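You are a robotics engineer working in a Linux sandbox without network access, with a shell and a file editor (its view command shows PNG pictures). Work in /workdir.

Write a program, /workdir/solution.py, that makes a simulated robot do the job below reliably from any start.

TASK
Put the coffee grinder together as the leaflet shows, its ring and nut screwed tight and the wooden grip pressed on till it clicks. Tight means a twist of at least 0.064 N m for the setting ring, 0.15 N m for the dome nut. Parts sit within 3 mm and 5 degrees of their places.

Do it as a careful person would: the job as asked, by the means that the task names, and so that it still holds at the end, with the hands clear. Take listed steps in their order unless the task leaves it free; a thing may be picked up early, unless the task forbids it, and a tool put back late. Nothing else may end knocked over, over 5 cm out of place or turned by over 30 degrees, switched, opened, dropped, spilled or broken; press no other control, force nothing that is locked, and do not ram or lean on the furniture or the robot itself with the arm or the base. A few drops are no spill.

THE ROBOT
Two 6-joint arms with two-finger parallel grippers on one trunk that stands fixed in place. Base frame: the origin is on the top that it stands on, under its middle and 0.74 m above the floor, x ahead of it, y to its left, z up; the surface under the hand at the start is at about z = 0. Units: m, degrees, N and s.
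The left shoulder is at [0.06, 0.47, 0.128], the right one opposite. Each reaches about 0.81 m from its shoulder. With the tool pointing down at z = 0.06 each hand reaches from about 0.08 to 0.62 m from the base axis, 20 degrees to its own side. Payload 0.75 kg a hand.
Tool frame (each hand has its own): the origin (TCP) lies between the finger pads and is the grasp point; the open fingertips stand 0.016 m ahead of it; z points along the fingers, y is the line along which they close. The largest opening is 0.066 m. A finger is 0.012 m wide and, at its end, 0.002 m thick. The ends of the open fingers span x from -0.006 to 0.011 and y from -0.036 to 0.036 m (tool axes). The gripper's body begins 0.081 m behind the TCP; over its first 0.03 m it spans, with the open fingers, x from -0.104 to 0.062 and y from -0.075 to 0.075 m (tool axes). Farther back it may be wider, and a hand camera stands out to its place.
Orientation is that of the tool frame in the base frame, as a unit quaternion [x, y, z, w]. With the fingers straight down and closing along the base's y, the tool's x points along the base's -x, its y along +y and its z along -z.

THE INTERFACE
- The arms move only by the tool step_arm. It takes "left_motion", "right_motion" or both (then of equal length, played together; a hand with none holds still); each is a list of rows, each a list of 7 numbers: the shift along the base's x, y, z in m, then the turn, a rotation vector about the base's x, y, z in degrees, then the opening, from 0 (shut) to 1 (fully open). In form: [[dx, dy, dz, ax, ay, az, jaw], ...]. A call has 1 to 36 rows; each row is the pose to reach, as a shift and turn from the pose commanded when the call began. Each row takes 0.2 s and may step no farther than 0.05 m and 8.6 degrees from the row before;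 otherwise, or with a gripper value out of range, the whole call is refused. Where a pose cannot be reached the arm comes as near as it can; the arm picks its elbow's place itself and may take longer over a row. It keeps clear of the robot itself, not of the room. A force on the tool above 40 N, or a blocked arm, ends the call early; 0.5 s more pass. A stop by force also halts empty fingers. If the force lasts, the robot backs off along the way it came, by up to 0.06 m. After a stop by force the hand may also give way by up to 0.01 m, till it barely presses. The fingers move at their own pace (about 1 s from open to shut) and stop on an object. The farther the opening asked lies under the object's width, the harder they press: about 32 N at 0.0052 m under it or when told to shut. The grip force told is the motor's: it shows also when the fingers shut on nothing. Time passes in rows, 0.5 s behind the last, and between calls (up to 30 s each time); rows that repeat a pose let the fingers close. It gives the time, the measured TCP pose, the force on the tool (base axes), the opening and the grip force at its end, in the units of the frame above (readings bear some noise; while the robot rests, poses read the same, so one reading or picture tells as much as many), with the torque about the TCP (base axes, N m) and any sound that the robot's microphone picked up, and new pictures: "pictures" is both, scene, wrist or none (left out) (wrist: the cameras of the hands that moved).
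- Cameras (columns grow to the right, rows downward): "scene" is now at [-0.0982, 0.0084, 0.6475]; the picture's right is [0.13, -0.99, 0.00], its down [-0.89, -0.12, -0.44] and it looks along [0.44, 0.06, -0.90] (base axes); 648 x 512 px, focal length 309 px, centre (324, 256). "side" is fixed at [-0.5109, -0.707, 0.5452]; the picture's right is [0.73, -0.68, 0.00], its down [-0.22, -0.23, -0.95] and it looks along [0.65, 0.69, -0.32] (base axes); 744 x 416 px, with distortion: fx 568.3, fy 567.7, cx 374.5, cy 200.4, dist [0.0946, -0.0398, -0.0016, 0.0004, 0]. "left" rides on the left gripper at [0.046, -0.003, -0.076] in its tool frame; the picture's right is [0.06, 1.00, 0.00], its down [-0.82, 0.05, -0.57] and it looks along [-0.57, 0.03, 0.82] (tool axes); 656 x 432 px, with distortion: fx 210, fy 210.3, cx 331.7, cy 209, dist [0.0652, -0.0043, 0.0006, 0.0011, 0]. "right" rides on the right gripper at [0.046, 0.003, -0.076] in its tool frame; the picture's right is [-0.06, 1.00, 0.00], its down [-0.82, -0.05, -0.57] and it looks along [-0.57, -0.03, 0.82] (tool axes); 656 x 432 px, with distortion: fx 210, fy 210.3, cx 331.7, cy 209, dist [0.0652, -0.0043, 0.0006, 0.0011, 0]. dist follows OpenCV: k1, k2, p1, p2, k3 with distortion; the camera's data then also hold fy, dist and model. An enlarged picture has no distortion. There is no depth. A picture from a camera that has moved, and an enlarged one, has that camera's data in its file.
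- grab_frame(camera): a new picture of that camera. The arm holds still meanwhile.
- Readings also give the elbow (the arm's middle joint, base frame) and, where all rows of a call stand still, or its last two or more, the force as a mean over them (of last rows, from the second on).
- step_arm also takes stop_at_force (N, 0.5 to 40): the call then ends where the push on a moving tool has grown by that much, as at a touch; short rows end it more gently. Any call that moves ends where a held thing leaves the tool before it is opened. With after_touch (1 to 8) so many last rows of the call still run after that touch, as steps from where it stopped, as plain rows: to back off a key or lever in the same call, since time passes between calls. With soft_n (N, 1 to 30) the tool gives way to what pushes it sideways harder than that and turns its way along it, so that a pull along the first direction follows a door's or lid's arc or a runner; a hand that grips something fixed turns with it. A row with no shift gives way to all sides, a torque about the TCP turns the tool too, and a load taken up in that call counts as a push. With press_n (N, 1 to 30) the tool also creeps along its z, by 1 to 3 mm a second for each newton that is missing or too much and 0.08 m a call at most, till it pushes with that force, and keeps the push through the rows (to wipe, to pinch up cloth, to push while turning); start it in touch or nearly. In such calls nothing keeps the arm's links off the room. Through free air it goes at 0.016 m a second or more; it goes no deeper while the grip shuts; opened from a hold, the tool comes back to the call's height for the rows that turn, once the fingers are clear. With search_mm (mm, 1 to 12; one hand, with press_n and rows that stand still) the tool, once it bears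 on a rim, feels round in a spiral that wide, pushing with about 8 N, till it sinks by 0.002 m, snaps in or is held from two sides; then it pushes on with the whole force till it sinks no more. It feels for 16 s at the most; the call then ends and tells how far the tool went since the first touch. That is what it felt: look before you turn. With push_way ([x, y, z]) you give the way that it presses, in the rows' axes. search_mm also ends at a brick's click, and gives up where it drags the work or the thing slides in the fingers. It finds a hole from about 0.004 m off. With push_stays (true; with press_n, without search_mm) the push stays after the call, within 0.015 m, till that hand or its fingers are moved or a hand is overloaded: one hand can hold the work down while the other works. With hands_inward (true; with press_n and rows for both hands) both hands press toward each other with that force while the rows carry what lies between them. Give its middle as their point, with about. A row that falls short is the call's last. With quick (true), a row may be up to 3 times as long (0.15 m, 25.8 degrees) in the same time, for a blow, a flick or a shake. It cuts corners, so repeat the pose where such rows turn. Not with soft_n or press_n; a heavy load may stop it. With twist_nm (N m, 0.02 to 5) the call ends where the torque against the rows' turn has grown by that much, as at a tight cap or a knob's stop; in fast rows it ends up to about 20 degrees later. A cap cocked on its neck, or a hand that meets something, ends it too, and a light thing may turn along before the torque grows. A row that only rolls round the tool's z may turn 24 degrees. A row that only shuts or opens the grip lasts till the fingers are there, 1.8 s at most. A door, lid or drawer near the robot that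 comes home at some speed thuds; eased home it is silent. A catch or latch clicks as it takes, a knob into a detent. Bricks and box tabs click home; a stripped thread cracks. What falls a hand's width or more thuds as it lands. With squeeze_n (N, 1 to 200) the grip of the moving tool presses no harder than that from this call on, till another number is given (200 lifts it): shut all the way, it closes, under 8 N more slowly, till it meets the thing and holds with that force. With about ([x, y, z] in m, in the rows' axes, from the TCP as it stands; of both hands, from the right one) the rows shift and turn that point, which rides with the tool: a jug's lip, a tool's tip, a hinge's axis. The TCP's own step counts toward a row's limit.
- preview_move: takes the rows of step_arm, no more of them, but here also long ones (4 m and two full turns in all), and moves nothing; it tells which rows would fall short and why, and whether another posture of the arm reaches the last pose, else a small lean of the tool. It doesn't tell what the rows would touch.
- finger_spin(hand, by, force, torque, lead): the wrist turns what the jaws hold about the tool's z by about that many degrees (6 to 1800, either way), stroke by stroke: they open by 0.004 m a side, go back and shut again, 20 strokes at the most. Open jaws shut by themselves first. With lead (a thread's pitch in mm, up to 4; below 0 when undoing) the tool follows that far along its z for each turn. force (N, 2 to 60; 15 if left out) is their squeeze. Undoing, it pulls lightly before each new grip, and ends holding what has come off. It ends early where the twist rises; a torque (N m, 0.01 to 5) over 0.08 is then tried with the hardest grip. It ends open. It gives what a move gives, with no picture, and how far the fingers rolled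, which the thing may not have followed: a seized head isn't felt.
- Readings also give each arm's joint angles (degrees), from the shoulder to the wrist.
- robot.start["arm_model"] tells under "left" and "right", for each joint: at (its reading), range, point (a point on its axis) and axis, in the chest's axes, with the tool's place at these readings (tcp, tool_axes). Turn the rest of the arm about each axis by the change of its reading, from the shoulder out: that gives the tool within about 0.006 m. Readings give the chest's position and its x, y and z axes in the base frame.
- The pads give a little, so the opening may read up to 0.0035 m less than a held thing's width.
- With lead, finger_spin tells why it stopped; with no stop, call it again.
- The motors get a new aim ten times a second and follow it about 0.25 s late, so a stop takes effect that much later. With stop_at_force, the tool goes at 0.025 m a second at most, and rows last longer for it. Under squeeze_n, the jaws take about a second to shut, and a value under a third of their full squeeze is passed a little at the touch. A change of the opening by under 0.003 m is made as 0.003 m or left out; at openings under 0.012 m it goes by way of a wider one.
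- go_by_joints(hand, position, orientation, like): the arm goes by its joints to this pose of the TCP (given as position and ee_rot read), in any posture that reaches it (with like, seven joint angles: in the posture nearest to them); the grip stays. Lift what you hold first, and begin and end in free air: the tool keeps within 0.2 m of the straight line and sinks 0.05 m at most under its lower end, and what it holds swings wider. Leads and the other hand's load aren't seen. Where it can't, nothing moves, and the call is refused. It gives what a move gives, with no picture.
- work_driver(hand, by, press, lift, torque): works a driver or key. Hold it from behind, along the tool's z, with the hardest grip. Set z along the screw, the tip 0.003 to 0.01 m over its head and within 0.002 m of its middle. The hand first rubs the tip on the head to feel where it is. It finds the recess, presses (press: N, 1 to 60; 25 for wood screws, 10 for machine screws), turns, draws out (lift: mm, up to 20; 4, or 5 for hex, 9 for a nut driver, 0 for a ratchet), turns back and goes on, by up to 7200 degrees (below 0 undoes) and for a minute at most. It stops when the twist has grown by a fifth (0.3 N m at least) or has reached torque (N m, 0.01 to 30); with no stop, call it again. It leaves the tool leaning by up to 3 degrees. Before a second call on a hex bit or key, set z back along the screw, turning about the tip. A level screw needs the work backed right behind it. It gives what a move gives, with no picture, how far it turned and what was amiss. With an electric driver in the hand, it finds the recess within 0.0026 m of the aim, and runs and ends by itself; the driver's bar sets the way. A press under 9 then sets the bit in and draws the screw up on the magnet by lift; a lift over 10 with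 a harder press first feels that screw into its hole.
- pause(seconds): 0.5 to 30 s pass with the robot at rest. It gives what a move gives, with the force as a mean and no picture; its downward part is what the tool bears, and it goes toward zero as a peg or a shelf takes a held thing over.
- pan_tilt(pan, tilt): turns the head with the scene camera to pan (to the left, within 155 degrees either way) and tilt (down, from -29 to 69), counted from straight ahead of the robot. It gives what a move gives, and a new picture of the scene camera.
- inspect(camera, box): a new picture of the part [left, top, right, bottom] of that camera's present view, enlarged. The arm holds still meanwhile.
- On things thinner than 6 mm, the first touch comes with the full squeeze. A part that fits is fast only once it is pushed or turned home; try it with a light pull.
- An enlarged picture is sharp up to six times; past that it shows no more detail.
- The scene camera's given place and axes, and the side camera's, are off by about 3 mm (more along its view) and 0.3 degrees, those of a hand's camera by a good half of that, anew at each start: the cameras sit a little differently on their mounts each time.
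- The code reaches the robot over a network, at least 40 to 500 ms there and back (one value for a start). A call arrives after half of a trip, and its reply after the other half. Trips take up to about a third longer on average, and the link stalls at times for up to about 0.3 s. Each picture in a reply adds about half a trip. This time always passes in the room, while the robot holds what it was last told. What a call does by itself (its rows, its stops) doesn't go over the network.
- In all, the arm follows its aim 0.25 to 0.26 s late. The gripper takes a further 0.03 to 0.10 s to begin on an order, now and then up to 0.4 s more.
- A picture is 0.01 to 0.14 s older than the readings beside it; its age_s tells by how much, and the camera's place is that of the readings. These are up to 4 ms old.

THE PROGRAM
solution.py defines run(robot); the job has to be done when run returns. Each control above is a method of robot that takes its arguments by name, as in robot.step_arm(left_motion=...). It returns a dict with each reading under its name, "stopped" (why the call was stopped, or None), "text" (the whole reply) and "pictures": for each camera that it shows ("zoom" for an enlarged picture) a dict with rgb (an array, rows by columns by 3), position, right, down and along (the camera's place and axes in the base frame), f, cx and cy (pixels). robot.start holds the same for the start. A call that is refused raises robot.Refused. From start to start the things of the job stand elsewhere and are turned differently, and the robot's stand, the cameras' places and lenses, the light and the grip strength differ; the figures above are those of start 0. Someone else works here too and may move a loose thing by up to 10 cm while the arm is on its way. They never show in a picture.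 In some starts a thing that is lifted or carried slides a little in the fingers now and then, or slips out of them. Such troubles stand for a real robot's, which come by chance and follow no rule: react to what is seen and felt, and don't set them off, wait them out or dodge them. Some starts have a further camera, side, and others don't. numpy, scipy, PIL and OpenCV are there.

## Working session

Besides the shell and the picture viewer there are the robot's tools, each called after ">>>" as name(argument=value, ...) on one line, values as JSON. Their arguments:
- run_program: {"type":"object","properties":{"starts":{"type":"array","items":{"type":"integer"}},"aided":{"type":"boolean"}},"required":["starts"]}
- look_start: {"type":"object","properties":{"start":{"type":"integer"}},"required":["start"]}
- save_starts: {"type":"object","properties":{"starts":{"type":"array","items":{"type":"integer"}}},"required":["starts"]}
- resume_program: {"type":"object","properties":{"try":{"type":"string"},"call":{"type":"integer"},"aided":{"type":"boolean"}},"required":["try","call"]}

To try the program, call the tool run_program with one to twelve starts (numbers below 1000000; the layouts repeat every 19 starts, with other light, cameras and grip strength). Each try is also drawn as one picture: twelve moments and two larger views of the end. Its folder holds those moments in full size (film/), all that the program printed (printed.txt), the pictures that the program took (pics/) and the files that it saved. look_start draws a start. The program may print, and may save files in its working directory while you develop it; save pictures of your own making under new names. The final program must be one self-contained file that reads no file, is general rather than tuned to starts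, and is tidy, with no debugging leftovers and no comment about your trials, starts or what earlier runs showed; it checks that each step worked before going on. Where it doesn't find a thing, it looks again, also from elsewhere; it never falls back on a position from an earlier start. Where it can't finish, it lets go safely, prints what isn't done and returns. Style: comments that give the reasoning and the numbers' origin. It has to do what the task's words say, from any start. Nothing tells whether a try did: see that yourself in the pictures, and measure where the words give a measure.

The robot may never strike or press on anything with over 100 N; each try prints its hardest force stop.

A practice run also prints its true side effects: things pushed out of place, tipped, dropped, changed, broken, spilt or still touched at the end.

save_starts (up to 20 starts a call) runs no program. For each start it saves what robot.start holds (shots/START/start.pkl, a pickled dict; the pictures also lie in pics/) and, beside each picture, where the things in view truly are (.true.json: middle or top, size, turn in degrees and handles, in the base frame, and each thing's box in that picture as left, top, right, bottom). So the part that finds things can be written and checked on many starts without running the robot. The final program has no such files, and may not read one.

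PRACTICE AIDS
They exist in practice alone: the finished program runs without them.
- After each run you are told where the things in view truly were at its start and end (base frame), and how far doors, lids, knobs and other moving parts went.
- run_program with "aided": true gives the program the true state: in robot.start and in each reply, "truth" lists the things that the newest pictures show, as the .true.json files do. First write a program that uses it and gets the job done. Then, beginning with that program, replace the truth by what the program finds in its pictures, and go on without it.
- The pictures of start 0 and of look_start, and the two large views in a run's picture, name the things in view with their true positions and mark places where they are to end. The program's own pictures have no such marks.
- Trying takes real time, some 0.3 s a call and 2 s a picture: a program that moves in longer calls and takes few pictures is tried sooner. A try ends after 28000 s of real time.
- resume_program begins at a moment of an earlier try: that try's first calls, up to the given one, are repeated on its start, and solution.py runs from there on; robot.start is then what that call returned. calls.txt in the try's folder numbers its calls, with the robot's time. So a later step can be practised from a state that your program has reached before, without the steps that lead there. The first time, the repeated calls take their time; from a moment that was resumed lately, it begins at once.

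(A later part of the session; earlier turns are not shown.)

```bash
cd /workdir/dev; cat src/60_cell.py
```

```text
# ---------------------------------------------------------------------------------------------
# The table, and looking at it
# ---------------------------------------------------------------------------------------------

# The robot's own bulk: the head's mast, which leans back, and the foot of each arm.
ROBOT_BLOCKS = np.array([post(54, 0, 35), post(40, 35, 80), post(26, 80, 200, x=-15), post(28, 200, 330, x=-45)]
                        + [b for y in (470, -470) for b in (post(100, 0, 20, 60, y), post(72, 20, 175, 60, y), block(-140, 0, y - 55, y + 55, 0, 75))])
TABLE = 'table'


def block_distance(points, blocks):
    """From points to the nearest of the blocks; negative inside."""
    beyond = np.abs(points[..., None, :] - blocks[:, :3]) - blocks[:, 3:6]
    flat = beyond[..., :2] + blocks[:, 6:]
    flat = norm(np.maximum(flat, 0), axis=-1) + np.minimum(flat.max(axis=-1), 0) - blocks[:, 6]
    return (np.hypot(np.maximum(flat, 0), np.maximum(beyond[..., 2], 0)) + np.minimum(np.maximum(flat, beyond[..., 2]), 0)).min(axis=-1)


class Cell:
    """The robot with what it knows of its table."""

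    def __init__(self, robot):
        self.robot, self.readings, self.belief = robot, robot.start, Belief()
        self.belief.put('scene camera', np.eye(4), spread([2, 2, 4], 0.3))
        self.lenses = {name: {key: value for key, value in data.items() if key != 'rgb'} | {'size': np.array(data['rgb'].shape[1::-1])}
                       for name, data in robot.start['pictures'].items()}
        self.head = Picture(robot.start['pictures']['scene']).pose
        self.left, self.right = self.arms = Arm(self, 'left'), Arm(self, 'right')
        self.carriers = {}  # for each part that has been found: the arm or part that its pose is counted from, or None
        self.lost, self.upset = {*PARTS, BOARD}, set()  # what has to be found, and what may have fallen over
        self.clutter = np.zeros((0, 7))
        self.failed = []  # grasps that went wrong, as (part, arm, the tool's axes on the part)
        self.snaps, self.fresh = 0, True

    def call(self, name, **arguments):
        reply = getattr(self.robot, name)(**arguments)
        self.snaps += 'snap' in reply['text']
        self.fresh = 'left_position' in reply
        if self.fresh:
            self.readings = reply
        return reply

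    # Where things are

    def frame_of(self, thing, values=None, joints=None):
        """The pose of a part, of an arm's tool or, for None, of the room."""
        values = self.belief.values if values is None else values
        if thing is None:
            return np.eye(4)
        if thing in self.arms:
            return thing.tool((joints or {}).get(thing), values)
        return self.frame_of(self.carriers[thing], values, joints) @ values[thing]

    def note(self, part, frame, doubt):
        self.carriers[part] = None
        self.lost.discard(part)
        self.belief.put(part, frame, 0)
        self.belief.loosen(part, doubt, part.shape.middle)

    def lose(self, part):
        self.hand_over(part, None, spread(3, 3))
        self.lost.add(part)
        self.upset.add(part)

    def things(self):
        return [part for part, carrier in self.carriers.items() if part not in self.lost and carrier not in self.lost]

    def mounted(self):
        return [part for part in PARTS if self.carriers.get(part) is BODY]

    def hand_over(self, part, carrier, doubt):
        """From now on the part rides with the carrier. The doubt, in the room's axes, is what the change adds."""
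        joints = {arm: arm.joints() for arm in self.arms}
        self.belief.derive(part, lambda values: inv(self.frame_of(carrier, values, joints)) @ self.frame_of(part, values, joints))
        self.carriers[part] = carrier
        both = np.kron(np.eye(2), self.frame_of(carrier)[:3, :3])
        self.belief.loosen(part, both.T @ doubt @ both, part.hold)
        for arm in self.arms:
            arm.load = next((held for held, by in self.carriers.items() if by is arm), None)

    def presume(self, part, frame, shift, turn):
        """Takes in that the part is near a pose on its carrier, within so many mm (where it is held) and degrees."""
        self.belief.learn(lambda values: values[part] @ pose(part.hold), frame @ pose(part.hold), np.linalg.inv(spread(shift, turn)))

    @contextlib.contextmanager
    def supposing(self, part, frame):
        """For planning as if a loose part stood elsewhere."""
        real = self.belief.values
        self.belief.values = {**real, part: frame}
        try:
            yield
        finally:
            self.belief.values = real

    def distance(self, balls, without):
        """For each set of balls the least distance to the table, the things on it and the robot."""
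        points, radii = balls[..., :3], balls[..., 3]
        low, high = points.min(axis=(0, 1)) - 0.08, points.max(axis=(0, 1)) + 0.08
        near = np.all((self.clutter[:, :3] + self.clutter[:, 3:6] > low) & (self.clutter[:, :3] - self.clutter[:, 3:6] < high), axis=1)
        least = block_distance(points, np.r_[ROBOT_BLOCKS, self.clutter[near]])
        if TABLE not in without:
            least = np.minimum(least, points[..., 2])
        for part in self.things():
            frame, carrier = self.frame_of(part), self.carriers[part]
            middle = apply(frame, part.shape.middle)
            if part not in without and not (carrier in self.arms and carrier in without) and norm(middle - np.clip(middle, low, high)) < part.shape.reach:
                least = np.minimum(least, block_distance(apply(inv(frame), points), part.blocks))
        for other in self.arms:
            if other not in without:
                theirs = other.balls(other.joints(), other.width())
                theirs = theirs[np.all((theirs[:, :3] > low) & (theirs[:, :3] < high), axis=1)][::-1][:120]
                if len(theirs):
                    least = np.minimum(least, (norm(points[..., None, :] - theirs[:, :3], axis=-1) - theirs[:, 3]).min(axis=-1))
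        return (least - radii).min(axis=-1)

    # Looking

    def eye(self, arm, picture=None):
        """A camera's true pose as a function of the belief's values: the head's, or that on an arm."""
        if arm is None:
            given = picture.pose if picture else self.head
            return lambda values: given @ values['scene camera']
        q = self.joints_at(arm, picture)[arm]
        return lambda values: arm.tool(q, values) @ values[arm.name + ' camera']

    def joints_at(self, arm, picture):
        """Both arms' joints when a picture was taken. A hand's camera tells its arm's pose more finely than the readings do."""
        joints = {each: each.joints() for each in self.arms}
        if arm and picture:
            joints[arm] = arm.solve(nudged(picture.pose @ inv(arm.mount), np.median(arm.picture_offsets, axis=0)))
        return joints

    def picture(self, arm, points=None, margin=0.0):
        """A picture, enlarged to the given points of the room if there are any. None if they are out of view."""
        name = arm.name if arm else 'scene'
        fresh = self.fresh
        if points is None:
            data = self.call('grab_frame', camera=name)['pictures'][name]
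        else:
            lens, seen = self.lenses[name], apply(inv(self.eye(arm)(self.belief.values)), points)
            if seen[:, 2].min() < 0.01:
                return None
            flat = seen[:, :2] / seen[:, 2:]
            flat = flat * (1 + lens.get('dist', [0])[0] * np.sum(flat ** 2, axis=1, keepdims=True))
            pixels = flat * lens['f'] + (lens['cx'], lens['cy'])
            spare = margin * lens['f'] / seen[:, 2].mean() + 2
            low, high = np.maximum(pixels.min(axis=0) - spare, 0), np.minimum(pixels.max(axis=0) + spare, lens['size'])
            if np.any(high - low < 6):
                return None
            half = lens['size'] / 2 * max(1 / 6, np.max((high - low) / lens['size']))
            middle = np.clip((low + high) / 2, half, lens['size'] - half)
            data = self.call('inspect', camera=name, box=np.round(np.r_[middle - half, middle + half]).astype(int).tolist())['pictures']['zoom']
        picture = Picture(data)
        if arm and fresh:
            arm.picture_offsets.append(gap(picture.pose @ inv(arm.mount), arm.reading()))
        return picture

    def in_front(self, part, eye, joints):
        """What may hide the part, with its pose in the camera's frame."""
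        back, others = inv(eye), []
        things = [(other.shape, self.frame_of(other, None, joints)) for other in self.things() if other is not part]
        things += [(fingers(round(arm.width(), 4)), self.frame_of(arm, None, joints)) for arm in self.arms]
        middle = apply(back @ self.frame_of(part, None, joints), part.shape.middle)
        for shape, frame in things:
            theirs = apply(back @ frame, shape.middle)
            along = np.clip(theirs @ unit(middle), 0, norm(middle) + part.shape.reach)
            if norm(theirs - along * unit(middle)) < shape.reach + part.shape.reach * along / norm(middle):
                others.append((shape, back @ frame))
        return others

    def fit(self, arm, picture, part, least=0.45):
        """Fits a part in a picture, as far from its expected pose as the doubt allows. Gives the share of
        its outline that was found and the fitted pose, and learns from the fit if the share is at least as given."""
        eye, joints = self.eye(arm, picture), self.joints_at(arm, picture)

        def view(values):
            return inv(eye(values)) @ self.frame_of(part, values, joints)

        expected, doubt = self.belief.expect(view)
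        if picture.f[0] / norm(apply(expected, part.shape.middle)) > 7 / MM:  # finer than the shapes are known
            picture = picture.shrunk(2)
        slop = spread(0.03, 0.03) if self.carriers[part] is arm else spread(0.2, 0.1)
        doubt = doubt + slop
        others = self.in_front(part, eye(self.belief.values), joints)
        ray, axis = unit(expected[:3, 3]), expected[:3, 2]
        depth = np.sqrt(ray @ doubt[:3, :3] @ ray)
        aside = np.sqrt(max(np.trace(doubt[:3, :3]) - depth ** 2, 0) / 2)
        turn = np.sqrt(axis @ doubt[3:, 3:] @ axis)
        tilt = np.sqrt(max(np.trace(doubt[3:, 3:]) - turn ** 2, 0) / 2)
        slack = np.clip(3 * (aside + max(tilt, turn * bool(part.repeats)) * part.shape.reach), 0.7 * MM, 1.2 * MM + 0.05 * part.shape.reach)
        starts = [expected]
        if aside > 0.4 * MM:
            depths = steps_within(2.5 * depth, 0.05 * norm(expected[:3, 3]))
            turns = steps_within(min(2.5 * turn, np.pi / part.repeats), min(rad(12), 3 * MM / norm(part.shape.size[:2] / 2))) if part.repeats else [0]
            guesses = [shifted(expected @ pose(axes=rz(angle)), ray * further) for further in depths for angle in turns]
            starts += [frame for _, frame in search(picture, part.shape, guesses, 3.5 * aside + MM, others)]
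        fits = []
        for start in starts:
            frame, score, told = refine([picture], part.shape, start, expected, doubt, others, slack)
            step = gap(expected, frame)
            surprise = step @ np.linalg.solve(doubt, step)
            fits.append((score - max(surprise - 12, 0) / 100, frame, told, np.linalg.solve(doubt, step), surprise))
        score, frame, told, pull, surprise = max(fits, key=lambda item: item[0])
        self.last_fit = (arm, picture, part, frame, expected, others, score, surprise, aside)
        if score >= least:
            self.belief.learn(view, frame, told, pull, slop)
        return score, eye(self.belief.values) @ frame

    def look(self, arm, part, least=0.45):
        """Takes an enlarged picture of a part and fits it there. Tells whether it was seen."""
        _, doubt = self.belief.expect(lambda values: inv(self.eye(arm)(values)) @ self.frame_of(part, values))
        picture = self.picture(arm, apply(self.frame_of(part), part.hull), 3 * np.sqrt(np.linalg.eigvalsh(doubt[:3, :3])[-1]) + 3 * MM)
        return picture is not None and self.fit(arm, picture, part, least)[0] >= least

    def in_sight(self, arm, picture, part):
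        """How many points of a part's outline a picture should show, and what share of the outline that is."""
        eye = self.eye(arm, picture)(self.belief.values)
        outline = Outline(picture, part.shape, inv(eye) @ self.frame_of(part), self.in_front(part, eye, None), most=10 ** 6)
        return len(outline.points), len(outline.points) / max(outline.whole, 1)

    def learn_mount(self, arm):
        """The fingers show where a hand's camera sits."""
        shape = fingers(arm.width(), 45)
        picture = self.picture(arm, apply(arm.tool(), shape.corners[shape.corners[:, 2] > 0]), 0.012)

        def view(values):
            return inv(values[arm.name + ' camera'])

        expected, doubt = self.belief.expect(view)
        starts = [expected] + [frame for _, frame in search(picture, shape, [expected], 6 * MM)]
        frame, score, told = max((refine([picture], shape, start, expected, doubt, slack=3 * MM) for start in starts), key=lambda fit: fit[1])
        self.last_fit = (arm, picture, Part('fingers', [slab(0, 1, 0, 1, 0, 1)], []), frame, expected, (), score, 0, 0)
        self.last_fit[2].shape = shape
        if score > 0.5:
            self.belief.learn(view, frame, told, np.linalg.solve(doubt, gap(expected, frame)), spread(0.2, 0.05))


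def steps_within(limit, step):
    count = int(limit / step + 0.5)
    return np.arange(-count, count + 1) * step
```

```bash
cd /workdir/dev; cat src/70_hands.py
```

```text
# ---------------------------------------------------------------------------------------------
# Taking and leaving
# ---------------------------------------------------------------------------------------------

SPARE, LOOSE = 0.016, 0.010  # how much wider than a part the fingers open to take it, and to let it go
LEANS = (0, 15, -15, 30, -30, 45)
KEEP_OUT = 0.105  # a hand needs this much room from the grinder's axis to take something off the table


def backed(frame, distance):
    return shifted(frame, -distance * frame[:3, 2])


def burden(cell, arm, frames, opening, without=()):
    """How awkward it is for the hand to be at these poses: near things, or near the end of a joint's
    range. Infinite where it can't be."""
    path = []
    for frame in frames:
        path.append(arm.joints_for(frame))
        if np.any((path[-1] < LOWEST) | (path[-1] > HIGHEST)):
            return np.inf
    room = cell.distance(np.array([arm.balls(q, min(opening, WIDEST)) for q in path]), (TABLE, *cell.arms, *without))
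    spare = np.minimum(path - LOWEST, HIGHEST - path) / rad([5, 10, 25, 10, 12, 40])
    strain = np.sum(np.maximum(1 - spare, 0) ** 2, axis=1).max() + 0.05 * abs(path[0][5])
    return strain + np.mean(np.maximum(1 - room / 0.012, 0) ** 2) * 4 if room.min() > MM else np.inf


def grasps(part):
    """Ways to take a part, the plainest first: a cost, the tool's pose on the part as the fingers shut,
    and its pose afterwards. A hand that is tipped to one side pulls the part straight between its pads."""
    for tips, lean in itertools.product(((0,), (9, -9)), rad(LEANS[:-1] if part is SHAFT else LEANS)):
        dip = max(6.1 * np.sin(lean), -4 * np.sin(lean)) * MM  # a leaning fingertip has one corner lower
        for facing, tip in itertools.product(part.facings, rad(tips)):
            held = hand_at(part.hold + UP * dip, facing, lean)
            yield abs(lean) / rad(30) + 2.5 * bool(tip), held @ pose(GRIP_POINT, rx(tip)) @ pose(-GRIP_POINT), held


def best_way(cell, part, goals, without=(), limit=np.inf):
    """The easiest way to take a part and bring it to one of the goals, which are lists of its poses.
    Gives the arm, the grasp's two poses and the goal's key, or None."""
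    frame, known = cell.frame_of(part), {}
    least, best = limit, None
    if not goals:
        return None
    for (cost, grasp, held), arm in itertools.product(grasps(part), cell.arms):
        if cost >= least:
            break
        picks = [shifted(frame @ grasp, UP * up) for up in (0.002, 0.015, 0.03 + part.height - part.hold[2])]
        cost += sum(failure[:2] == (part, arm) and norm(rotvec(failure[2].T @ grasp[:3, :3])) < rad(25) for failure in cell.failed)
        cost += burden(cell, arm, picks, part.width + SPARE, (part, *without))
        for key, goal in goals.items():
            if cost >= least:
                break
            puts = [each @ held for each in goal]
            same = (arm, *np.round(puts[0].ravel(), 3))  # a round part comes to the same pose in many ways
            if same not in known:
                known[same] = burden(cell, arm, puts, part.width + LOOSE, (part, *without))
            if cost + known[same] < least:
                least, best = cost + known[same], (arm, (grasp, held), key)
    return best


def make_way(cell, *busy):
    for arm in cell.arms:
        if arm not in busy:
            arm.park()


def close_on(cell, arm, part, grasp, held):
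    """Comes down on a part from above, looking twice on the way, and shuts the fingers."""
    def aim(up):
        return shifted(cell.frame_of(part) @ grasp, UP * up)

    above = max(apply(cell.frame_of(part), part.hull)[:, 2].max() - apply(aim(0), GRIP_POINT)[2], 0.01)
    make_way(cell, arm)
    cell.failed.append((part, arm, grasp[:3, :3]))  # should the part be needed again, another grasp is tried first
    arm.travel(aim(above + 0.03), part.width + SPARE)
    cell.belief.loosen(part, spread([1.5, 1.5, 0], [0, 0, 2 if part is BODY else 7]))
    for up in (above + 0.008, 2 * MM):
        if not cell.look(arm, part, least=0.4):
            cell.lose(part)
            raise Trouble(f'the {part} is not where it was')
        if not arm.line(aim(up), speed=0.06):
            raise Trouble(f'the {arm} met something over the {part}')
    arm.settle(aim(0), 1.5 * MM, height=1.2 * MM)
    arm.grip(0)
    if abs(arm.width() - part.width + 1.5 * MM) > 5 * MM:
        arm.grip(part.width + SPARE)
        arm.line(aim(above + 0.03))
        cell.lose(part)
        raise Trouble(f'the fingers missed the {part}')
    cell.hand_over(part, arm, spread([1, 1, 0.7], [2, 2, 4]))
    cell.belief.loosen(part, spread(0, [deg(norm(gap(grasp, held)[3:])), 0, 0]), part.hold)
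    cell.presume(part, inv(held), [9, 0.4, 9], [1.5, 9, 9])  # the fingers centre what they take


def see_load(cell, arm):
    """Sees how the part lies in the hand. It may have slid and turned between the pads."""
    for shift, turn in ((1.3, [0.7, 2.5, 1.5]), (3, [1, 7, 6])):
        cell.belief.loosen(arm.load, spread([shift, 0.2, shift], turn), arm.load.hold)
        if cell.look(arm, arm.load, least=0.4):
            return True
    return False


def lift_clear(cell, arm):
    """Lifts the load off any peg, socket or shaft that it is on."""
    frame = cell.frame_of(arm.load)
    on_grinder = norm((frame - cell.frame_of(BODY))[:2, 3]) < 0.1 and frame[2, 3] > 0.05
    arm.line(shifted(arm.tool(), UP * max(grinder_top(cell) + 0.01 - frame[2, 3] if on_grinder else 0.032, 0)), speed=0.05, free=not on_grinder)


def take(cell, arm, part, grasp):
    close_on(cell, arm, part, *grasp)
    lift_clear(cell, arm)
    see_load(cell, arm)


def grinder_top(cell):
    return max(cell.frame_of(part)[2, 3] + part.height for part in (BODY, *cell.mounted()))


def lower(cell, arm, aim, floor):
    """Lowers the load in short strides till it bears on something. The arm is soft, so a stride
    presses with a few newtons only; in free air it trails by up to 4 mm and reads up to 4 N.
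    aim(up) is the tool's pose with the load that high over its place. Gives the height reached."""
    def height():
        return (arm.tool() @ cell.belief.values[arm.load] - aim(0) @ cell.belief.values[arm.load])[2, 3]

    up = height()
    while up > floor:
        up = max(up - 0.005, floor)
        arm.line(aim(up), speed=0.03, free=False)
        if height() - up > 0.005 or height() - up > 0.002 and arm.bears() > 6.5:
            break
    return height()


def let_go(cell, arm, carrier, clear):
    """Opens the fingers and lifts their tips to a height."""
    cell.hand_over(arm.load, carrier, spread([0.7, 0.7, 1], 1.5))
    arm.grip(arm.width() + LOOSE)
    arm.line(shifted(arm.tool(), UP * max(clear - apply(arm.tool(), GRIP_POINT)[2], 0.02)), speed=0.07)


def footprint(blocks, frame=np.eye(4)):
    """Blocks as upright rods that fill them: x, y, the top's height and the radius."""
    rods = []
    for x, y, z, a, b, h, r in blocks:
        grid = [np.linspace(r - half, half - r, int((half - r) / 0.008) + 1 + (half > r)) for half in (a, b)]
        rods += [(x + u, y + v, z + h, r) for u, v in itertools.product(*grid)]
    rods = np.array(rods)
    return np.column_stack([apply(frame, rods[:, :3]), rods[:, 3]])


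def footprints(cell):
    """Those of all that stands on the table, with the robot and the clutter under the key None."""
    loose = [part for part in cell.things() if cell.carriers[part] is None]
    return {None: footprint(np.r_[ROBOT_BLOCKS, cell.clutter])} | {part: footprint(part.blocks, cell.frame_of(part)) for part in loose}


def free_spots(cell, part, bodies=()):
    """Places on the table with room around the part, clear of the grinder's poses, the handiest first."""
    rods = np.concatenate([rods for thing, rods in footprints(cell).items() if thing is not part])
    radius = norm((part.hull - part.shape.middle)[:, :2], axis=1).max()
    spots = []
    for x, y in itertools.product(np.arange(0.08, 0.5, 0.02), np.arange(-0.3, 0.56, 0.02)):
        room = np.min(np.hypot(rods[:, 0] - x, rods[:, 1] - y) - rods[:, 3] - 0.3 * rods[:, 2]) - radius
        apart = min(norm(body[:2, 3] - (x, y)) for body in (cell.frame_of(BODY), *bodies)) - radius
        near, far = sorted(norm(arm.shoulder[:2] - (x, y)) for arm in cell.arms)
        if room > 0.004 and apart > KEEP_OUT and 0.2 < near < 0.55:
            tight = max(0.04 - room, 0) * 6 + max(0.015 - room, 0) * 30 + max(KEEP_OUT + 0.02 - apart, 0) * 10
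            spots.append((tight + max(far - 0.56, 0) + norm(cell.frame_of(part)[:2, 3] - (x, y)) / 2, x, y))
    return [np.array([x, y, 0]) for _, x, y in sorted(spots)]


def set_down(cell, arm, frame):
    """Puts the load on the table, or the shaft, which can't stand by itself, into its socket."""
    part = arm.load
    deep = 0.02 * (part is SHAFT)

    def aim(up):
        return shifted(frame, UP * up) @ inv(cell.belief.values[part])

    arm.travel(aim(deep + 0.03))
    see_load(cell, arm)
    arm.line(aim(deep + 0.008), speed=0.06)
    if deep:
        arm.settle(aim(deep + 0.008), MM, cell.belief.values[part][:3, 3])
    lower(cell, arm, aim, -3 * MM)
    let_go(cell, arm, None, frame[2, 3] + part.height + 0.025)
    now = cell.frame_of(part)
    cell.presume(part, pose((*now[:2, 3], frame[2, 3]), rz(yaw_of(now))), [9, 9, 0.3], [0.2, 0.2, 9])
    if not cell.look(arm, part, least=0.4):
        cell.lose(part)
        raise Trouble(f'the {part} did not stay where it was put')


def stood(part, spot, yaw):
    return pose(spot - rz(yaw) @ part.shape.middle * (1, 1, 0), rz(yaw))


def on_table(part, spot, yaws):
    return {yaw: [shifted(stood(part, spot, yaw), UP * up) for up in (0.002, 0.03)] for yaw in yaws}


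def move_aside(cell, part, goals, bodies=()):
    """Stands a part on a free spot from which it can be brought to one of the goals. If the body is yet
    to be slid, that spot is clear of the given poses, and any such spot does at a pinch."""
    spots = free_spots(cell, part, bodies)
    for choosy, spot in itertools.product((True, False)[:1 + bool(bodies)], spots[:30] + spots[30:150:3]):
        yaws = np.arange(0, 2 * np.pi, np.pi / 6)
        if not best_way(cell, part, on_table(part, spot, yaws)):
            continue
        if choosy:
            with cell.supposing(BODY, bodies[-1] if bodies else cell.frame_of(BODY)):
                good = [yaw for yaw in (yaws if part.repeats else yaws[:1]) if could_bring(cell, part, stood(part, spot, yaw), goals)]
            yaws = yaws if good and not part.repeats else good
        way = best_way(cell, part, on_table(part, spot, yaws))
        if way:
            arm, grasp, yaw = way
            take(cell, arm, part, grasp)
            return set_down(cell, arm, stood(part, spot, yaw))
    raise Trouble(f'neither hand can move the {part}')


def could_bring(cell, part, frame, goals):
    with cell.supposing(part, frame):
        return best_way(cell, part, goals, limit=4) is not None


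def fetch(cell, part, goals):
    """Takes a part so that it can be brought to one of the goals, by way of the table if need be.
    Gives the arm and the goal's key."""
    for _ in range(2):
        way = best_way(cell, part, goals)
        if way:
            take(cell, way[0], part, way[1])
            return way[0], way[2]
        move_aside(cell, part, goals)
    raise Trouble(f'neither hand can bring the {part} to its place')
```

```bash
cd /workdir/dev; cat src/75_find.py src/78_room.py
```

```text
# ---------------------------------------------------------------------------------------------
# Finding things. Colour tells where a part may be, and its outline in an enlarged picture decides.
# ---------------------------------------------------------------------------------------------

# Warmth, greenness and brightness from the logarithms of red, green and blue. Counted from the
# table's own, they hardly change with the light or the camera.
TONES = np.array([[1, 0, -1], [-0.5, 1, -0.5], [1 / 3, 1 / 3, 1 / 3]], np.float32)
# In the order of the search: each part's tones, and the radius (mm) of a patch that has them.
LOOKS = {BODY: (0.57, -0.13, -0.75, 45), BOARD: (0.39, -0.05, 0.03, 50), HOPPER: (0.87, -0.14, -1.24, 36), DRAWER: (0.61, -0.04, -0.39, 28),
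         SHAFT: (0.25, -0.06, -0.5, 8), WASHER: (0.1, -0.12, 0.09, 9), CRANK: (0.04, -0.08, -0.82, 8), BURR: (0.1, -0.04, -0.67, 20),
         GRIP: (0.46, -0.03, -0.02, 12), NUT: (0.88, 0.16, -0.48, 10), RING: (1.0, 0.13, -0.6, 12), SPACER: (0.0, 0.02, -1.4, 6),
         SPRING: (0.02, -0.08, -0.22, 7)}
ON_BOARD = {SHAFT: (0.025, 0.08, 0.008), WASHER: (-0.03, 0.02, 0.018)}  # in its socket, and on its peg
PITCH = 0.003
GROUND = np.stack(np.meshgrid(np.arange(-0.06, 0.72, PITCH), np.arange(-0.81, 0.81, PITCH), indexing='ij'), axis=-1)
SURE, LIKELY = 0.7, 0.55  # shares of an outline; by chance up to 0.45 of it is found, and more on a similar part


def corners_of(blocks):
    around = np.array([(np.cos(angle), np.sin(angle), z) for angle in rad(np.arange(22.5, 360, 45)) for z in (-1, 1)])
    radius = blocks[:, None, 6:] * (1, 1, 0)
    return blocks[:, None, :3] + (blocks[:, None, 3:6] - radius) * np.sign(around) + radius * around * 1.1


class Overview:
    """A camera's whole view, with its colours counted from the table's."""

    def __init__(self, cell, arm):
        self.cell, self.arm, self.picture = cell, arm, cell.picture(arm)
        self.back = inv(cell.eye(arm, self.picture)(cell.belief.values))
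        self.reached = np.min([norm(GROUND - each.shoulder[:2], axis=-1) for each in cell.arms], axis=0) < 0.66
        self.robot = self.mask(corners_of(ROBOT_BLOCKS))
        for each in cell.arms:
            if each is arm:
                self.robot |= self.mask(apply(arm.tool(), fingers(arm.width()).corners).reshape(2, -1, 3))
            else:
                q = each.joints()
                limbs = [each.shoulder, each.links(q)[0], apply(each.tool(q), (0, 0, -HAND)), apply(each.tool(q), GRIP_POINT)]
                self.robot |= self.mask(corners_of(np.array([(*p, 0.04, 0.04, 0.04, 0.04) for p in pair])).reshape(-1, 3) for pair in zip(limbs, limbs[1:]))
        tones = np.log(self.picture.rgb + np.float32(8)) @ TONES.T
        middle = self.reached & (self.on_plane(~self.robot, 0) > 0.9) & (np.abs(GROUND - (0.25, 0)) < (0.25, 0.4)).all(axis=-1)
        samples = self.on_plane(tones, 0)[middle]
        self.tones = tones - np.median(samples[samples[:, 1] > np.median(samples[:, 1])], axis=0)
        self.bare = (np.abs(self.tones) < (0.25, 0.06, 0.7)).all(axis=-1)

    def mask(self, clouds):
        """The pixels within the outlines of some clouds of points."""
        mask = np.zeros(self.picture.size[::-1], np.uint8)
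        for cloud in clouds:
            seen = apply(self.back, cloud)
            if np.any(seen[:, 2] > 0.01):
                cv2.fillConvexPoly(mask, cv2.convexHull(self.picture.pixels(seen[seen[:, 2] > 0.01]).round().astype(np.int32)), 1)
        return mask > 0

    def known(self, *but):
        clouds = [apply(self.cell.frame_of(part), corners_of(part.blocks)) for part in self.cell.things() if part not in but]
        return self.robot | self.mask(np.concatenate(clouds) if clouds else [])

    def on_plane(self, image, height, ground=GROUND):
        """An image as it falls on the ground's grid, lifted to a height."""
        pixels = self.picture.pixels(apply(self.back, np.dstack([ground, np.full(ground.shape[:2], height)])))
        return cv2.remap(image.astype(np.float32), pixels.astype(np.float32), None, cv2.INTER_LINEAR)

    def spots(self, part, count):
        """The likeliest places of a part: patches that nothing else explains, with free table around
        them. Colour only ranks them, since metal may glare."""
        *tone, core = LOOKS[part]
        height = min(part.height * 0.6, 0.025) if part is not BODY else 0.06
        known = cv2.dilate(self.known(BOARD).astype(np.uint8), np.ones((3, 3))) > 0
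        if BOARD in self.cell.things():
            board = self.known() & ~known
            known |= board & (np.abs(self.tones - np.median(self.tones[board], axis=0)) < (0.15, 0.06, 0.25)).all(axis=-1)
        tones, odd = self.on_plane(self.tones * ~known[..., None], height), 1 - self.on_plane(self.bare | known, height)
        misfit = np.sum(((cv2.GaussianBlur(tones, (0, 0), core * MM / PITCH / 2) - tone) / (0.15, 0.05, 0.3)) ** 2, axis=-1)
        inner, outer = (2 * int(radius * MM / PITCH) + 1 for radius in (1.5 * core + 3, 2 * core + 12))
        around = (cv2.blur(odd, (outer, outer)) * outer ** 2 - cv2.blur(odd, (inner, inner)) * inner ** 2) / (outer ** 2 - inner ** 2)
        merit = (cv2.GaussianBlur(odd, (0, 0), core * MM / PITCH / 2) - around - np.minimum(misfit, 12) / 24) * self.reached
        spots = []
        while len(spots) < count and merit.max() > 0.03:
            spots.append(np.r_[GROUND[np.unravel_index(merit.argmax(), merit.shape)], height])
            merit[norm(GROUND - spots[-1][:2], axis=-1) < 2 * core * MM + 0.01] = 0
        return spots

    def clutter(self):
        """Blocks for all else that stands on the table. A thing is taken to be as tall as the picture
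        allows, up to the height of the leaflets."""
        other = cv2.morphologyEx((~self.bare & ~self.known()).astype(np.uint8), cv2.MORPH_OPEN, np.ones((7, 7)))
        ground, heights = GROUND[3::7, 3::7], np.arange(0, 0.265, 0.02)
        solid = np.cumprod([self.on_plane(~other.astype(bool), height, ground) < 0.5 for height in heights], axis=0)
        blocks = []
        for row, tops in zip(ground, solid.sum(axis=0)):
            for top, run in itertools.groupby(zip(np.ceil(tops / 2) * 0.04, row), key=lambda item: item[0]):
                places = [place for _, place in run]
                if top:
                    blocks.append((*np.mean(places, axis=0), top / 2, 3.5 * PITCH, 3.5 * PITCH * len(places), top / 2, 0))
        return np.array(blocks).reshape(-1, 7)


def standing(cell, part, place, axes):
    """The pose of a part that rests with its middle over a place, and the doubt of that pose.
    On the board or across its edge it may lie higher, and aslant."""
    frame = pose((*(place - axes @ part.shape.middle)[:2], -(part.shape.corners @ axes[2]).min()), axes)
    if BOARD in cell.things() and block_distance(apply(inv(cell.frame_of(BOARD)) @ frame, part.hull) * (1, 1, 0), BOARD.blocks[:1]).min() < MM:
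        return shifted(frame, UP * 0.008), spread([4, 4, 5], [8, 8, 6])
    return frame, spread([3, 3, 0.3], [0.15, 0.15, 6]) if axes[2, 2] > 0.99 else spread([3, 3, 1.5], 6)


def try_out(cell, arm, picture, part, frame, doubt):
    """Gives the evidence for a pose, which each edge that is found adds to and each missing one
    takes from, and the share of the outline that is found. A mostly hidden part counts for less."""
    cell.note(part, frame, doubt)
    score = cell.fit(arm, picture, part, learn=False)
    eye = cell.eye(arm, picture)(cell.belief.values)
    outline = Outline(picture, part.shape, inv(eye) @ frame, cell.in_front(part, eye, None), most=10 ** 6)
    cell.lost.add(part)
    return len(outline.points) * (score - LIKELY), score * min(1, 2 * len(outline.points) / max(outline.whole, 1)), frame, doubt


def inside_another(cell, part, frame):
    middle = apply(frame, part.shape.middle)
    return any(block_distance(apply(inv(cell.frame_of(other)), middle), other.blocks[:3] if other is BOARD else other.blocks) < 0
               for other in cell.things())


def guesses(view, part, count):
    """Poses that a part may have, each with the share of its outline that is found there and its doubt."""
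    cell, arm = view.cell, view.arm
    if part in ON_BOARD and BOARD in cell.things():
        frame = cell.frame_of(BOARD) @ pose(ON_BOARD[part])
        picture = cell.picture(arm, apply(frame, part.hull), 0.01)
        if picture:
            _, score, frame, doubt = try_out(cell, arm, picture, part, frame, spread([1.5, 1.5, 0.3], [0.7, 0.7, 15]))
            yield score + 0.2, frame, doubt
    radius = 0.008 + 0.3 * norm(part.shape.size[:2])
    spots = [(spot, None) for spot in view.spots(part, count)]
    for stance, k in itertools.product(part.stances if part in cell.carriers else part.stances[:1], range(len(spots))):
        spot, picture = spots[k] = spots[k][0], spots[k][1] or cell.picture(arm, spots[k][0][None], part.shape.reach + radius)
        if picture is None:
            continue
        eye = cell.eye(arm, picture)(cell.belief.values)
        height = apply(standing(cell, part, spot, stance)[0], part.shape.middle)[2]

        def on_ray(point, axes):
            ray = point - eye[:3, 3]
            return standing(cell, part, eye[:3, 3] + ray * (height - eye[2, 3]) / ray[2], axes)

        repeats = part.repeats if abs(stance[2, 2]) > 0.99 else 1
        yaws = np.arange(0, 2 * np.pi / repeats, min(rad(15), 0.008 / part.shape.reach)) if repeats else [0]
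        found = [eye @ frame for _, frame in search(picture, part.shape, [inv(eye) @ on_ray(spot, rz(yaw) @ stance)[0] for yaw in yaws], radius)]
        poses = [on_ray(apply(frame, part.shape.middle), rz(turn) @ frame[:3, :3])
                 for frame in found[:3 if repeats else 2] for turn in (0, np.pi)[:1 + (repeats == 1)]]
        if part is CRANK:  # across the board's edge or its rails, it slopes
            poses += [(nudged(frame, np.r_[0, 0, 0.005, frame[:3, 1] * slope], apply(frame, part.shape.middle)), doubt)
                      for frame, doubt in poses[:2] if frame[2, 3] > 0.005 for slope in rad([-14, 14])]
        tried = [try_out(cell, arm, picture, part, *each) for each in poses if not inside_another(cell, part, each[0])]
        if tried:
            yield max(tried, key=lambda guess: guess[0])[1:]


def look_for_lost(view):
    """The plain cases come first, which leaves fewer places for the others."""
    cell = view.cell
    for (count, least), part in itertools.product(((3, SURE), (7, LIKELY)), LOOKS):
        best, before = (least, None, None), cell.belief.values.get(part)
        for guess in guesses(view, part, count) if part in cell.lost else ():
            best = max(best, guess, key=lambda item: item[0])
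            if best[0] > SURE:
                break
        if best[1] is not None:
            cell.note(part, *best[1:])
            if part is BODY and before is not None and before[:3, 0] @ best[1][:3, 0] < 0:
                turn_round(cell)
            if not cell.look(view.arm, part, least=0.35):
                cell.lost.add(part)
        if part in cell.lost and before is not None:
            cell.belief.values[part] = before


def turn_round(cell):
    cell.belief.derive(BODY, lambda values: values[BODY] @ pose(axes=rz(np.pi)))


def tell_front(cell):
    """The body's outline is nearly the same from the front and from behind. Colour tells them apart:
    the opening shows the black base plate, where the back wall is as brown as the corners."""
    def views():
        yield None
        options = []
        for arm, side, skew, lean in itertools.product(cell.arms, (1, -1), rad([0, 25, -25, 50, -50]), rad([15, 0, 30, -15])):
            facing = side * np.pi / 2 + skew
            frame = cell.frame_of(BODY) @ hand_at(rz(facing) @ (-0.11, 0, 0.13), facing, lean)
            options.append((burden(cell, arm, [frame, shifted(frame, -UP * 0.015)], WIDEST) + abs(skew), arm, frame))
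        for cost, arm, frame in sorted(options, key=lambda option: option[0])[:6:2]:
            if cost < np.inf:
                make_way(cell, arm)
                arm.travel(frame, WIDEST)
                see_body(cell, arm)
                yield arm

    for arm in views():
        body, eye = cell.frame_of(BODY), cell.eye(arm)(cell.belief.values)
        toward = unit(apply(inv(body), eye[:3, 3]) - (0, 0, 0.02))
        side = np.sign(toward[1])
        points = np.array([(x, side * 48.5, z) for x in (-38, 38, -12, -6, 0, 6, 12) for z in (17, 20, 23)]) * MM
        hidden = np.any([shape.hides(inv(frame)[:3, 3], apply(inv(frame) @ inv(eye) @ body, points))
                         for shape, frame in cell.in_front(BODY, eye, None) + [(BODY.shape, inv(eye) @ body)]], axis=0)
        picture = abs(toward[1]) > 0.3 and not hidden[6:].any() and not hidden[:6].all() and cell.picture(arm, apply(body, points), 0.01)
        if picture:
            pixels = picture.pixels(apply(inv(eye) @ body, points))
            warmth = cv2.remap(np.log(cv2.blur(picture.rgb, (5, 5)) + np.float32(8)) @ TONES[0], pixels[None].astype(np.float32), None, cv2.INTER_LINEAR)[0]
            colder = np.median(warmth[:6][~hidden[:6]]) - np.median(warmth[6:])
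            if not 0.12 < colder < 0.25:
                return turn_round(cell) if (colder > 0.2) != (side < 0) else None
    raise Trouble("the body's front cannot be seen")


def vantage_points(cell):
    """Places from which the hands' cameras see behind things."""
    for (heading, turn), arm in itertools.product(((20, 90), (55, -90), (40, 0), (0, 60), (70, 0), (65, 90)), cell.arms):
        heading = arm.side * rad(heading)
        frame = hand_at(arm.shoulder + rz(heading) @ (0.4, 0, 0.13), heading + arm.side * rad(turn))
        if burden(cell, arm, [frame, shifted(frame, -UP * 0.02)], WIDEST) < 2:
            yield arm, frame


def survey(cell):
    """Checks that all loose things are where they were, and looks for those that are missing."""
    make_way(cell)
    cell.head = Picture(cell.call('pan_tilt', pan=14, tilt=58)['pictures']['scene']).pose  # the whole table is in view
    for part in cell.things():
        if cell.carriers[part] is None:
            cell.belief.loosen(part, spread([1, 1, 0], [0, 0, 1]))
            if not cell.look(None, part, least=0.6 if part in (BODY, BOARD) else 0.4):
                cell.lost.add(part)
    view = Overview(cell, None)
    look_for_lost(view)
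    cell.clutter = view.clutter()
    for arm, frame in vantage_points(cell):
        if not cell.lost:
            break
        make_way(cell, arm)
        arm.travel(frame, WIDEST)
        look_for_lost(Overview(cell, arm))
        cell.clutter = view.clutter()
    if cell.lost:
        raise Trouble(f'the {" and the ".join(map(str, cell.lost))} cannot be found')
# ---------------------------------------------------------------------------------------------
# The work place. Both hands have to reach the grinder, and the drawer needs a free run.
# ---------------------------------------------------------------------------------------------

def drawer_at(cell, out, up=0.0):
    """The drawer's pose when it stands out by so much. Shut, its front lies on the body's wall."""
    return cell.frame_of(BODY) @ pose((0, -0.0184 - out, DRAWER.seat + up))


def drawer_run(cell):
    return {'in': [drawer_at(cell, 0.047), drawer_at(cell, 0.12, -0.008), drawer_at(cell, 0.12, 0.03)]}


def slide(start, end, count):
    step = gap(start, end)
    return [nudged(start, step * share) for share in np.linspace(0, 1, count)]


def in_the_way(things, start, end, margin):
    """The things that the body would sweep between two poses, that would stand in the drawer's run,
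    or that would be too near the grinder to be taken later."""
    owners, rods = things
    sweep = []
    for frame in slide(start, end, 10):
        flat = np.abs((rods[:, :2] - frame[:2, 3]) @ frame[:2, :2]) - 0.06
        sweep.append(norm(np.maximum(flat, 0), axis=1) + np.minimum(flat.max(axis=1), 0) - rods[:, 3])
    swept = np.min(sweep, axis=0) < np.minimum(0.012, sweep[0] - MM)
    flat = (rods[:, :2] - end[:2, 3]) @ end[:2, :2]
    run = norm(np.maximum(np.abs(flat - (0, -0.12)) - (0.042, 0.062), 0), axis=1) - rods[:, 3] < margin
    near = norm(flat, axis=1) - rods[:, 3] < KEEP_OUT + margin + 0.015 * (owners == CRANK)  # the hand lies across the crank
    return (set(owners[swept]) | set(owners[run & (rods[:, 2] > 0.009)]) - {DRAWER}
            | set(owners[near]) - {DRAWER, BURR, BOARD, None})


def best_drag(cell, end, without):
    """The cost, the arm and the grasp on the body's rim for sliding it to a pose."""
    path, options = slide(cell.frame_of(BODY), end, 7), [(np.inf, None, None)]
    for arm, side, facing, lean in itertools.product(cell.arms, (1, -1), BODY.facings, rad([0, 15, -15])):
        grasp = hand_at(BODY.hold * (1, side, 1), facing, lean)
        frames = [each @ grasp for each in path]
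        if all(arm.reaches(each) for each in frames) and np.abs(np.diff([arm.joints_for(each) for each in frames], axis=0)).max() < 1:
            frames += [shifted(frames[0], UP * 0.05), shifted(frames[-1], UP * 0.04)]
            options.append((burden(cell, arm, frames, BODY.width + SPARE, (BODY, *without)) + abs(lean) * 3, arm, grasp))
    return min(options, key=lambda option: option[0])


def work_places(cell):
    """Poses for the body, each with a rough cost and the parts that would have to make way, the cheapest first."""
    start, things = cell.frame_of(BODY), footprints(cell)
    del things[BODY]
    things = np.concatenate([[thing] * len(rods) for thing, rods in things.items()]), np.concatenate(list(things.values()))
    ends = [pose((x, y, start[2, 3]), rz(yaw_of(start) + turn)) for x in np.arange(0.215, 0.36, 0.02)
            for y in np.arange(-0.11, 0.2, 0.02) for turn in rad(np.arange(-160, 181, 20))]
    options = []
    for end in [start] + ends:
        margin = 0 if end is start else 0.006  # a drag ends a little off
        near, far = sorted(norm((end[:3, 3] - arm.shoulder)[:2]) + margin for arm in cell.arms)
        if near < 0.505 and far < 0.7 and end[0, 3] > 0.195:  # the nearer hand has to stand upright over the nut
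            blockers = in_the_way(things, start, end, margin)
            if not blockers & {None, BOARD, SHAFT, WASHER}:
                step = gap(start, end)
                cost = 1.5 * (end is not start) + norm(step[:3]) / 0.15 + abs(step[5]) / 2 + 2 * len(blockers)
                options.append((cost + max(near - 0.48, 0) / 0.03 + max(far - 0.58, 0) / 0.03, end, blockers))
    return sorted(options, key=lambda option: option[0])


def plan_work_place(cell):
    """The pose for the body that makes the least work. Gives it, the parts that have to make way,
    and the arm and grasp to drag the body (no arm if it may stay)."""
    start, least, best, tried = cell.frame_of(BODY), np.inf, None, 0
    for cost, end, blockers in work_places(cell):
        if cost + 0.7 >= least or (best and tried > 25):
            break
        with cell.supposing(BODY, end):
            run = drawer_run(cell)['in']
            cost += min(lean / 2 + burden(cell, arm, [each @ grasp for each in run], WIDEST, (DRAWER, *blockers))
                        for (lean, _, grasp), arm in itertools.product(grasps(DRAWER), cell.arms) if lean < 2)
        drag = (0, None, None) if np.allclose(end, start) or cost >= least else best_drag(cell, end, blockers)
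        if cost + drag[0] < least:
            tried += 1
            with cell.supposing(BODY, end):
                cost += drag[0] + 2 * (DRAWER not in blockers and not best_way(cell, DRAWER, drawer_run(cell), blockers))
                if cost < least and best_way(cell, SHAFT, {yaw: [end @ pose(UP * up, rz(yaw)) for up in (0.054, 0.12)] for yaw in SHAFT.yaws}, blockers):
                    least, best = cost, (end, blockers, *drag[1:])
    if not best:
        raise Trouble('there is no room for the work')
    return best


def drag_body(cell, arm, grasp, end):
    """Slides the body by its rim, since it is too heavy to lift. It may turn in the fingers, so it
    is looked at after each leg."""
    close_on(cell, arm, BODY, grasp, grasp)
    step = gap(cell.frame_of(BODY), end)
    for frame in slide(cell.frame_of(BODY), end, int(max(norm(step[:3]) / 0.06, abs(step[5]) / rad(40))) + 2)[1:]:
        arm.line(frame @ inv(cell.belief.values[BODY]), speed=0.05, free=False)
        if not see_load(cell, arm) or norm(gap(cell.frame_of(BODY), frame) * [1, 1, 1, 0, 0, 0.06]) > 0.025:
            break
    else:
        # Friction holds it back by some millimetres, so the last aim lies as far beyond.
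        lag = gap(cell.frame_of(BODY), end) * [1, 1, 0, 0, 0, 1]
        arm.line(nudged(end, lag) @ inv(cell.belief.values[BODY]), speed=0.05, free=False)
    arm.line(arm.tool(), free=False)
    let_go(cell, arm, None, BODY.height + 0.035)
    frame = cell.frame_of(BODY)
    cell.note(BODY, pose(frame[:3, 3] * [1, 1, 0], rz(yaw_of(frame))), spread([4, 4, 0.3], [0.1, 0.1, 4]))
    if not cell.look(arm, BODY, least=0.6):
        cell.lose(BODY)
        raise Trouble('the body is not where it was slid to')


def make_room(cell):
    for _ in range(12):
        end, blockers, arm, grasp = plan_work_place(cell)
        if blockers:
            part = min(blockers, key=PARTS.index)
            with cell.supposing(BODY, end):
                goals = drawer_run(cell) if part is DRAWER else {yaw: [end @ pose(UP * up, rz(yaw)) for up in (part.seat, 0.2)] for yaw in part.yaws}
            move_aside(cell, part, goals, [end @ pose((0, -0.1, 0))] + slide(cell.frame_of(BODY), end, 6))
        elif arm:
            drag_body(cell, arm, grasp, end)
        else:
            return
    raise Trouble('the body does not come to its work place')
```

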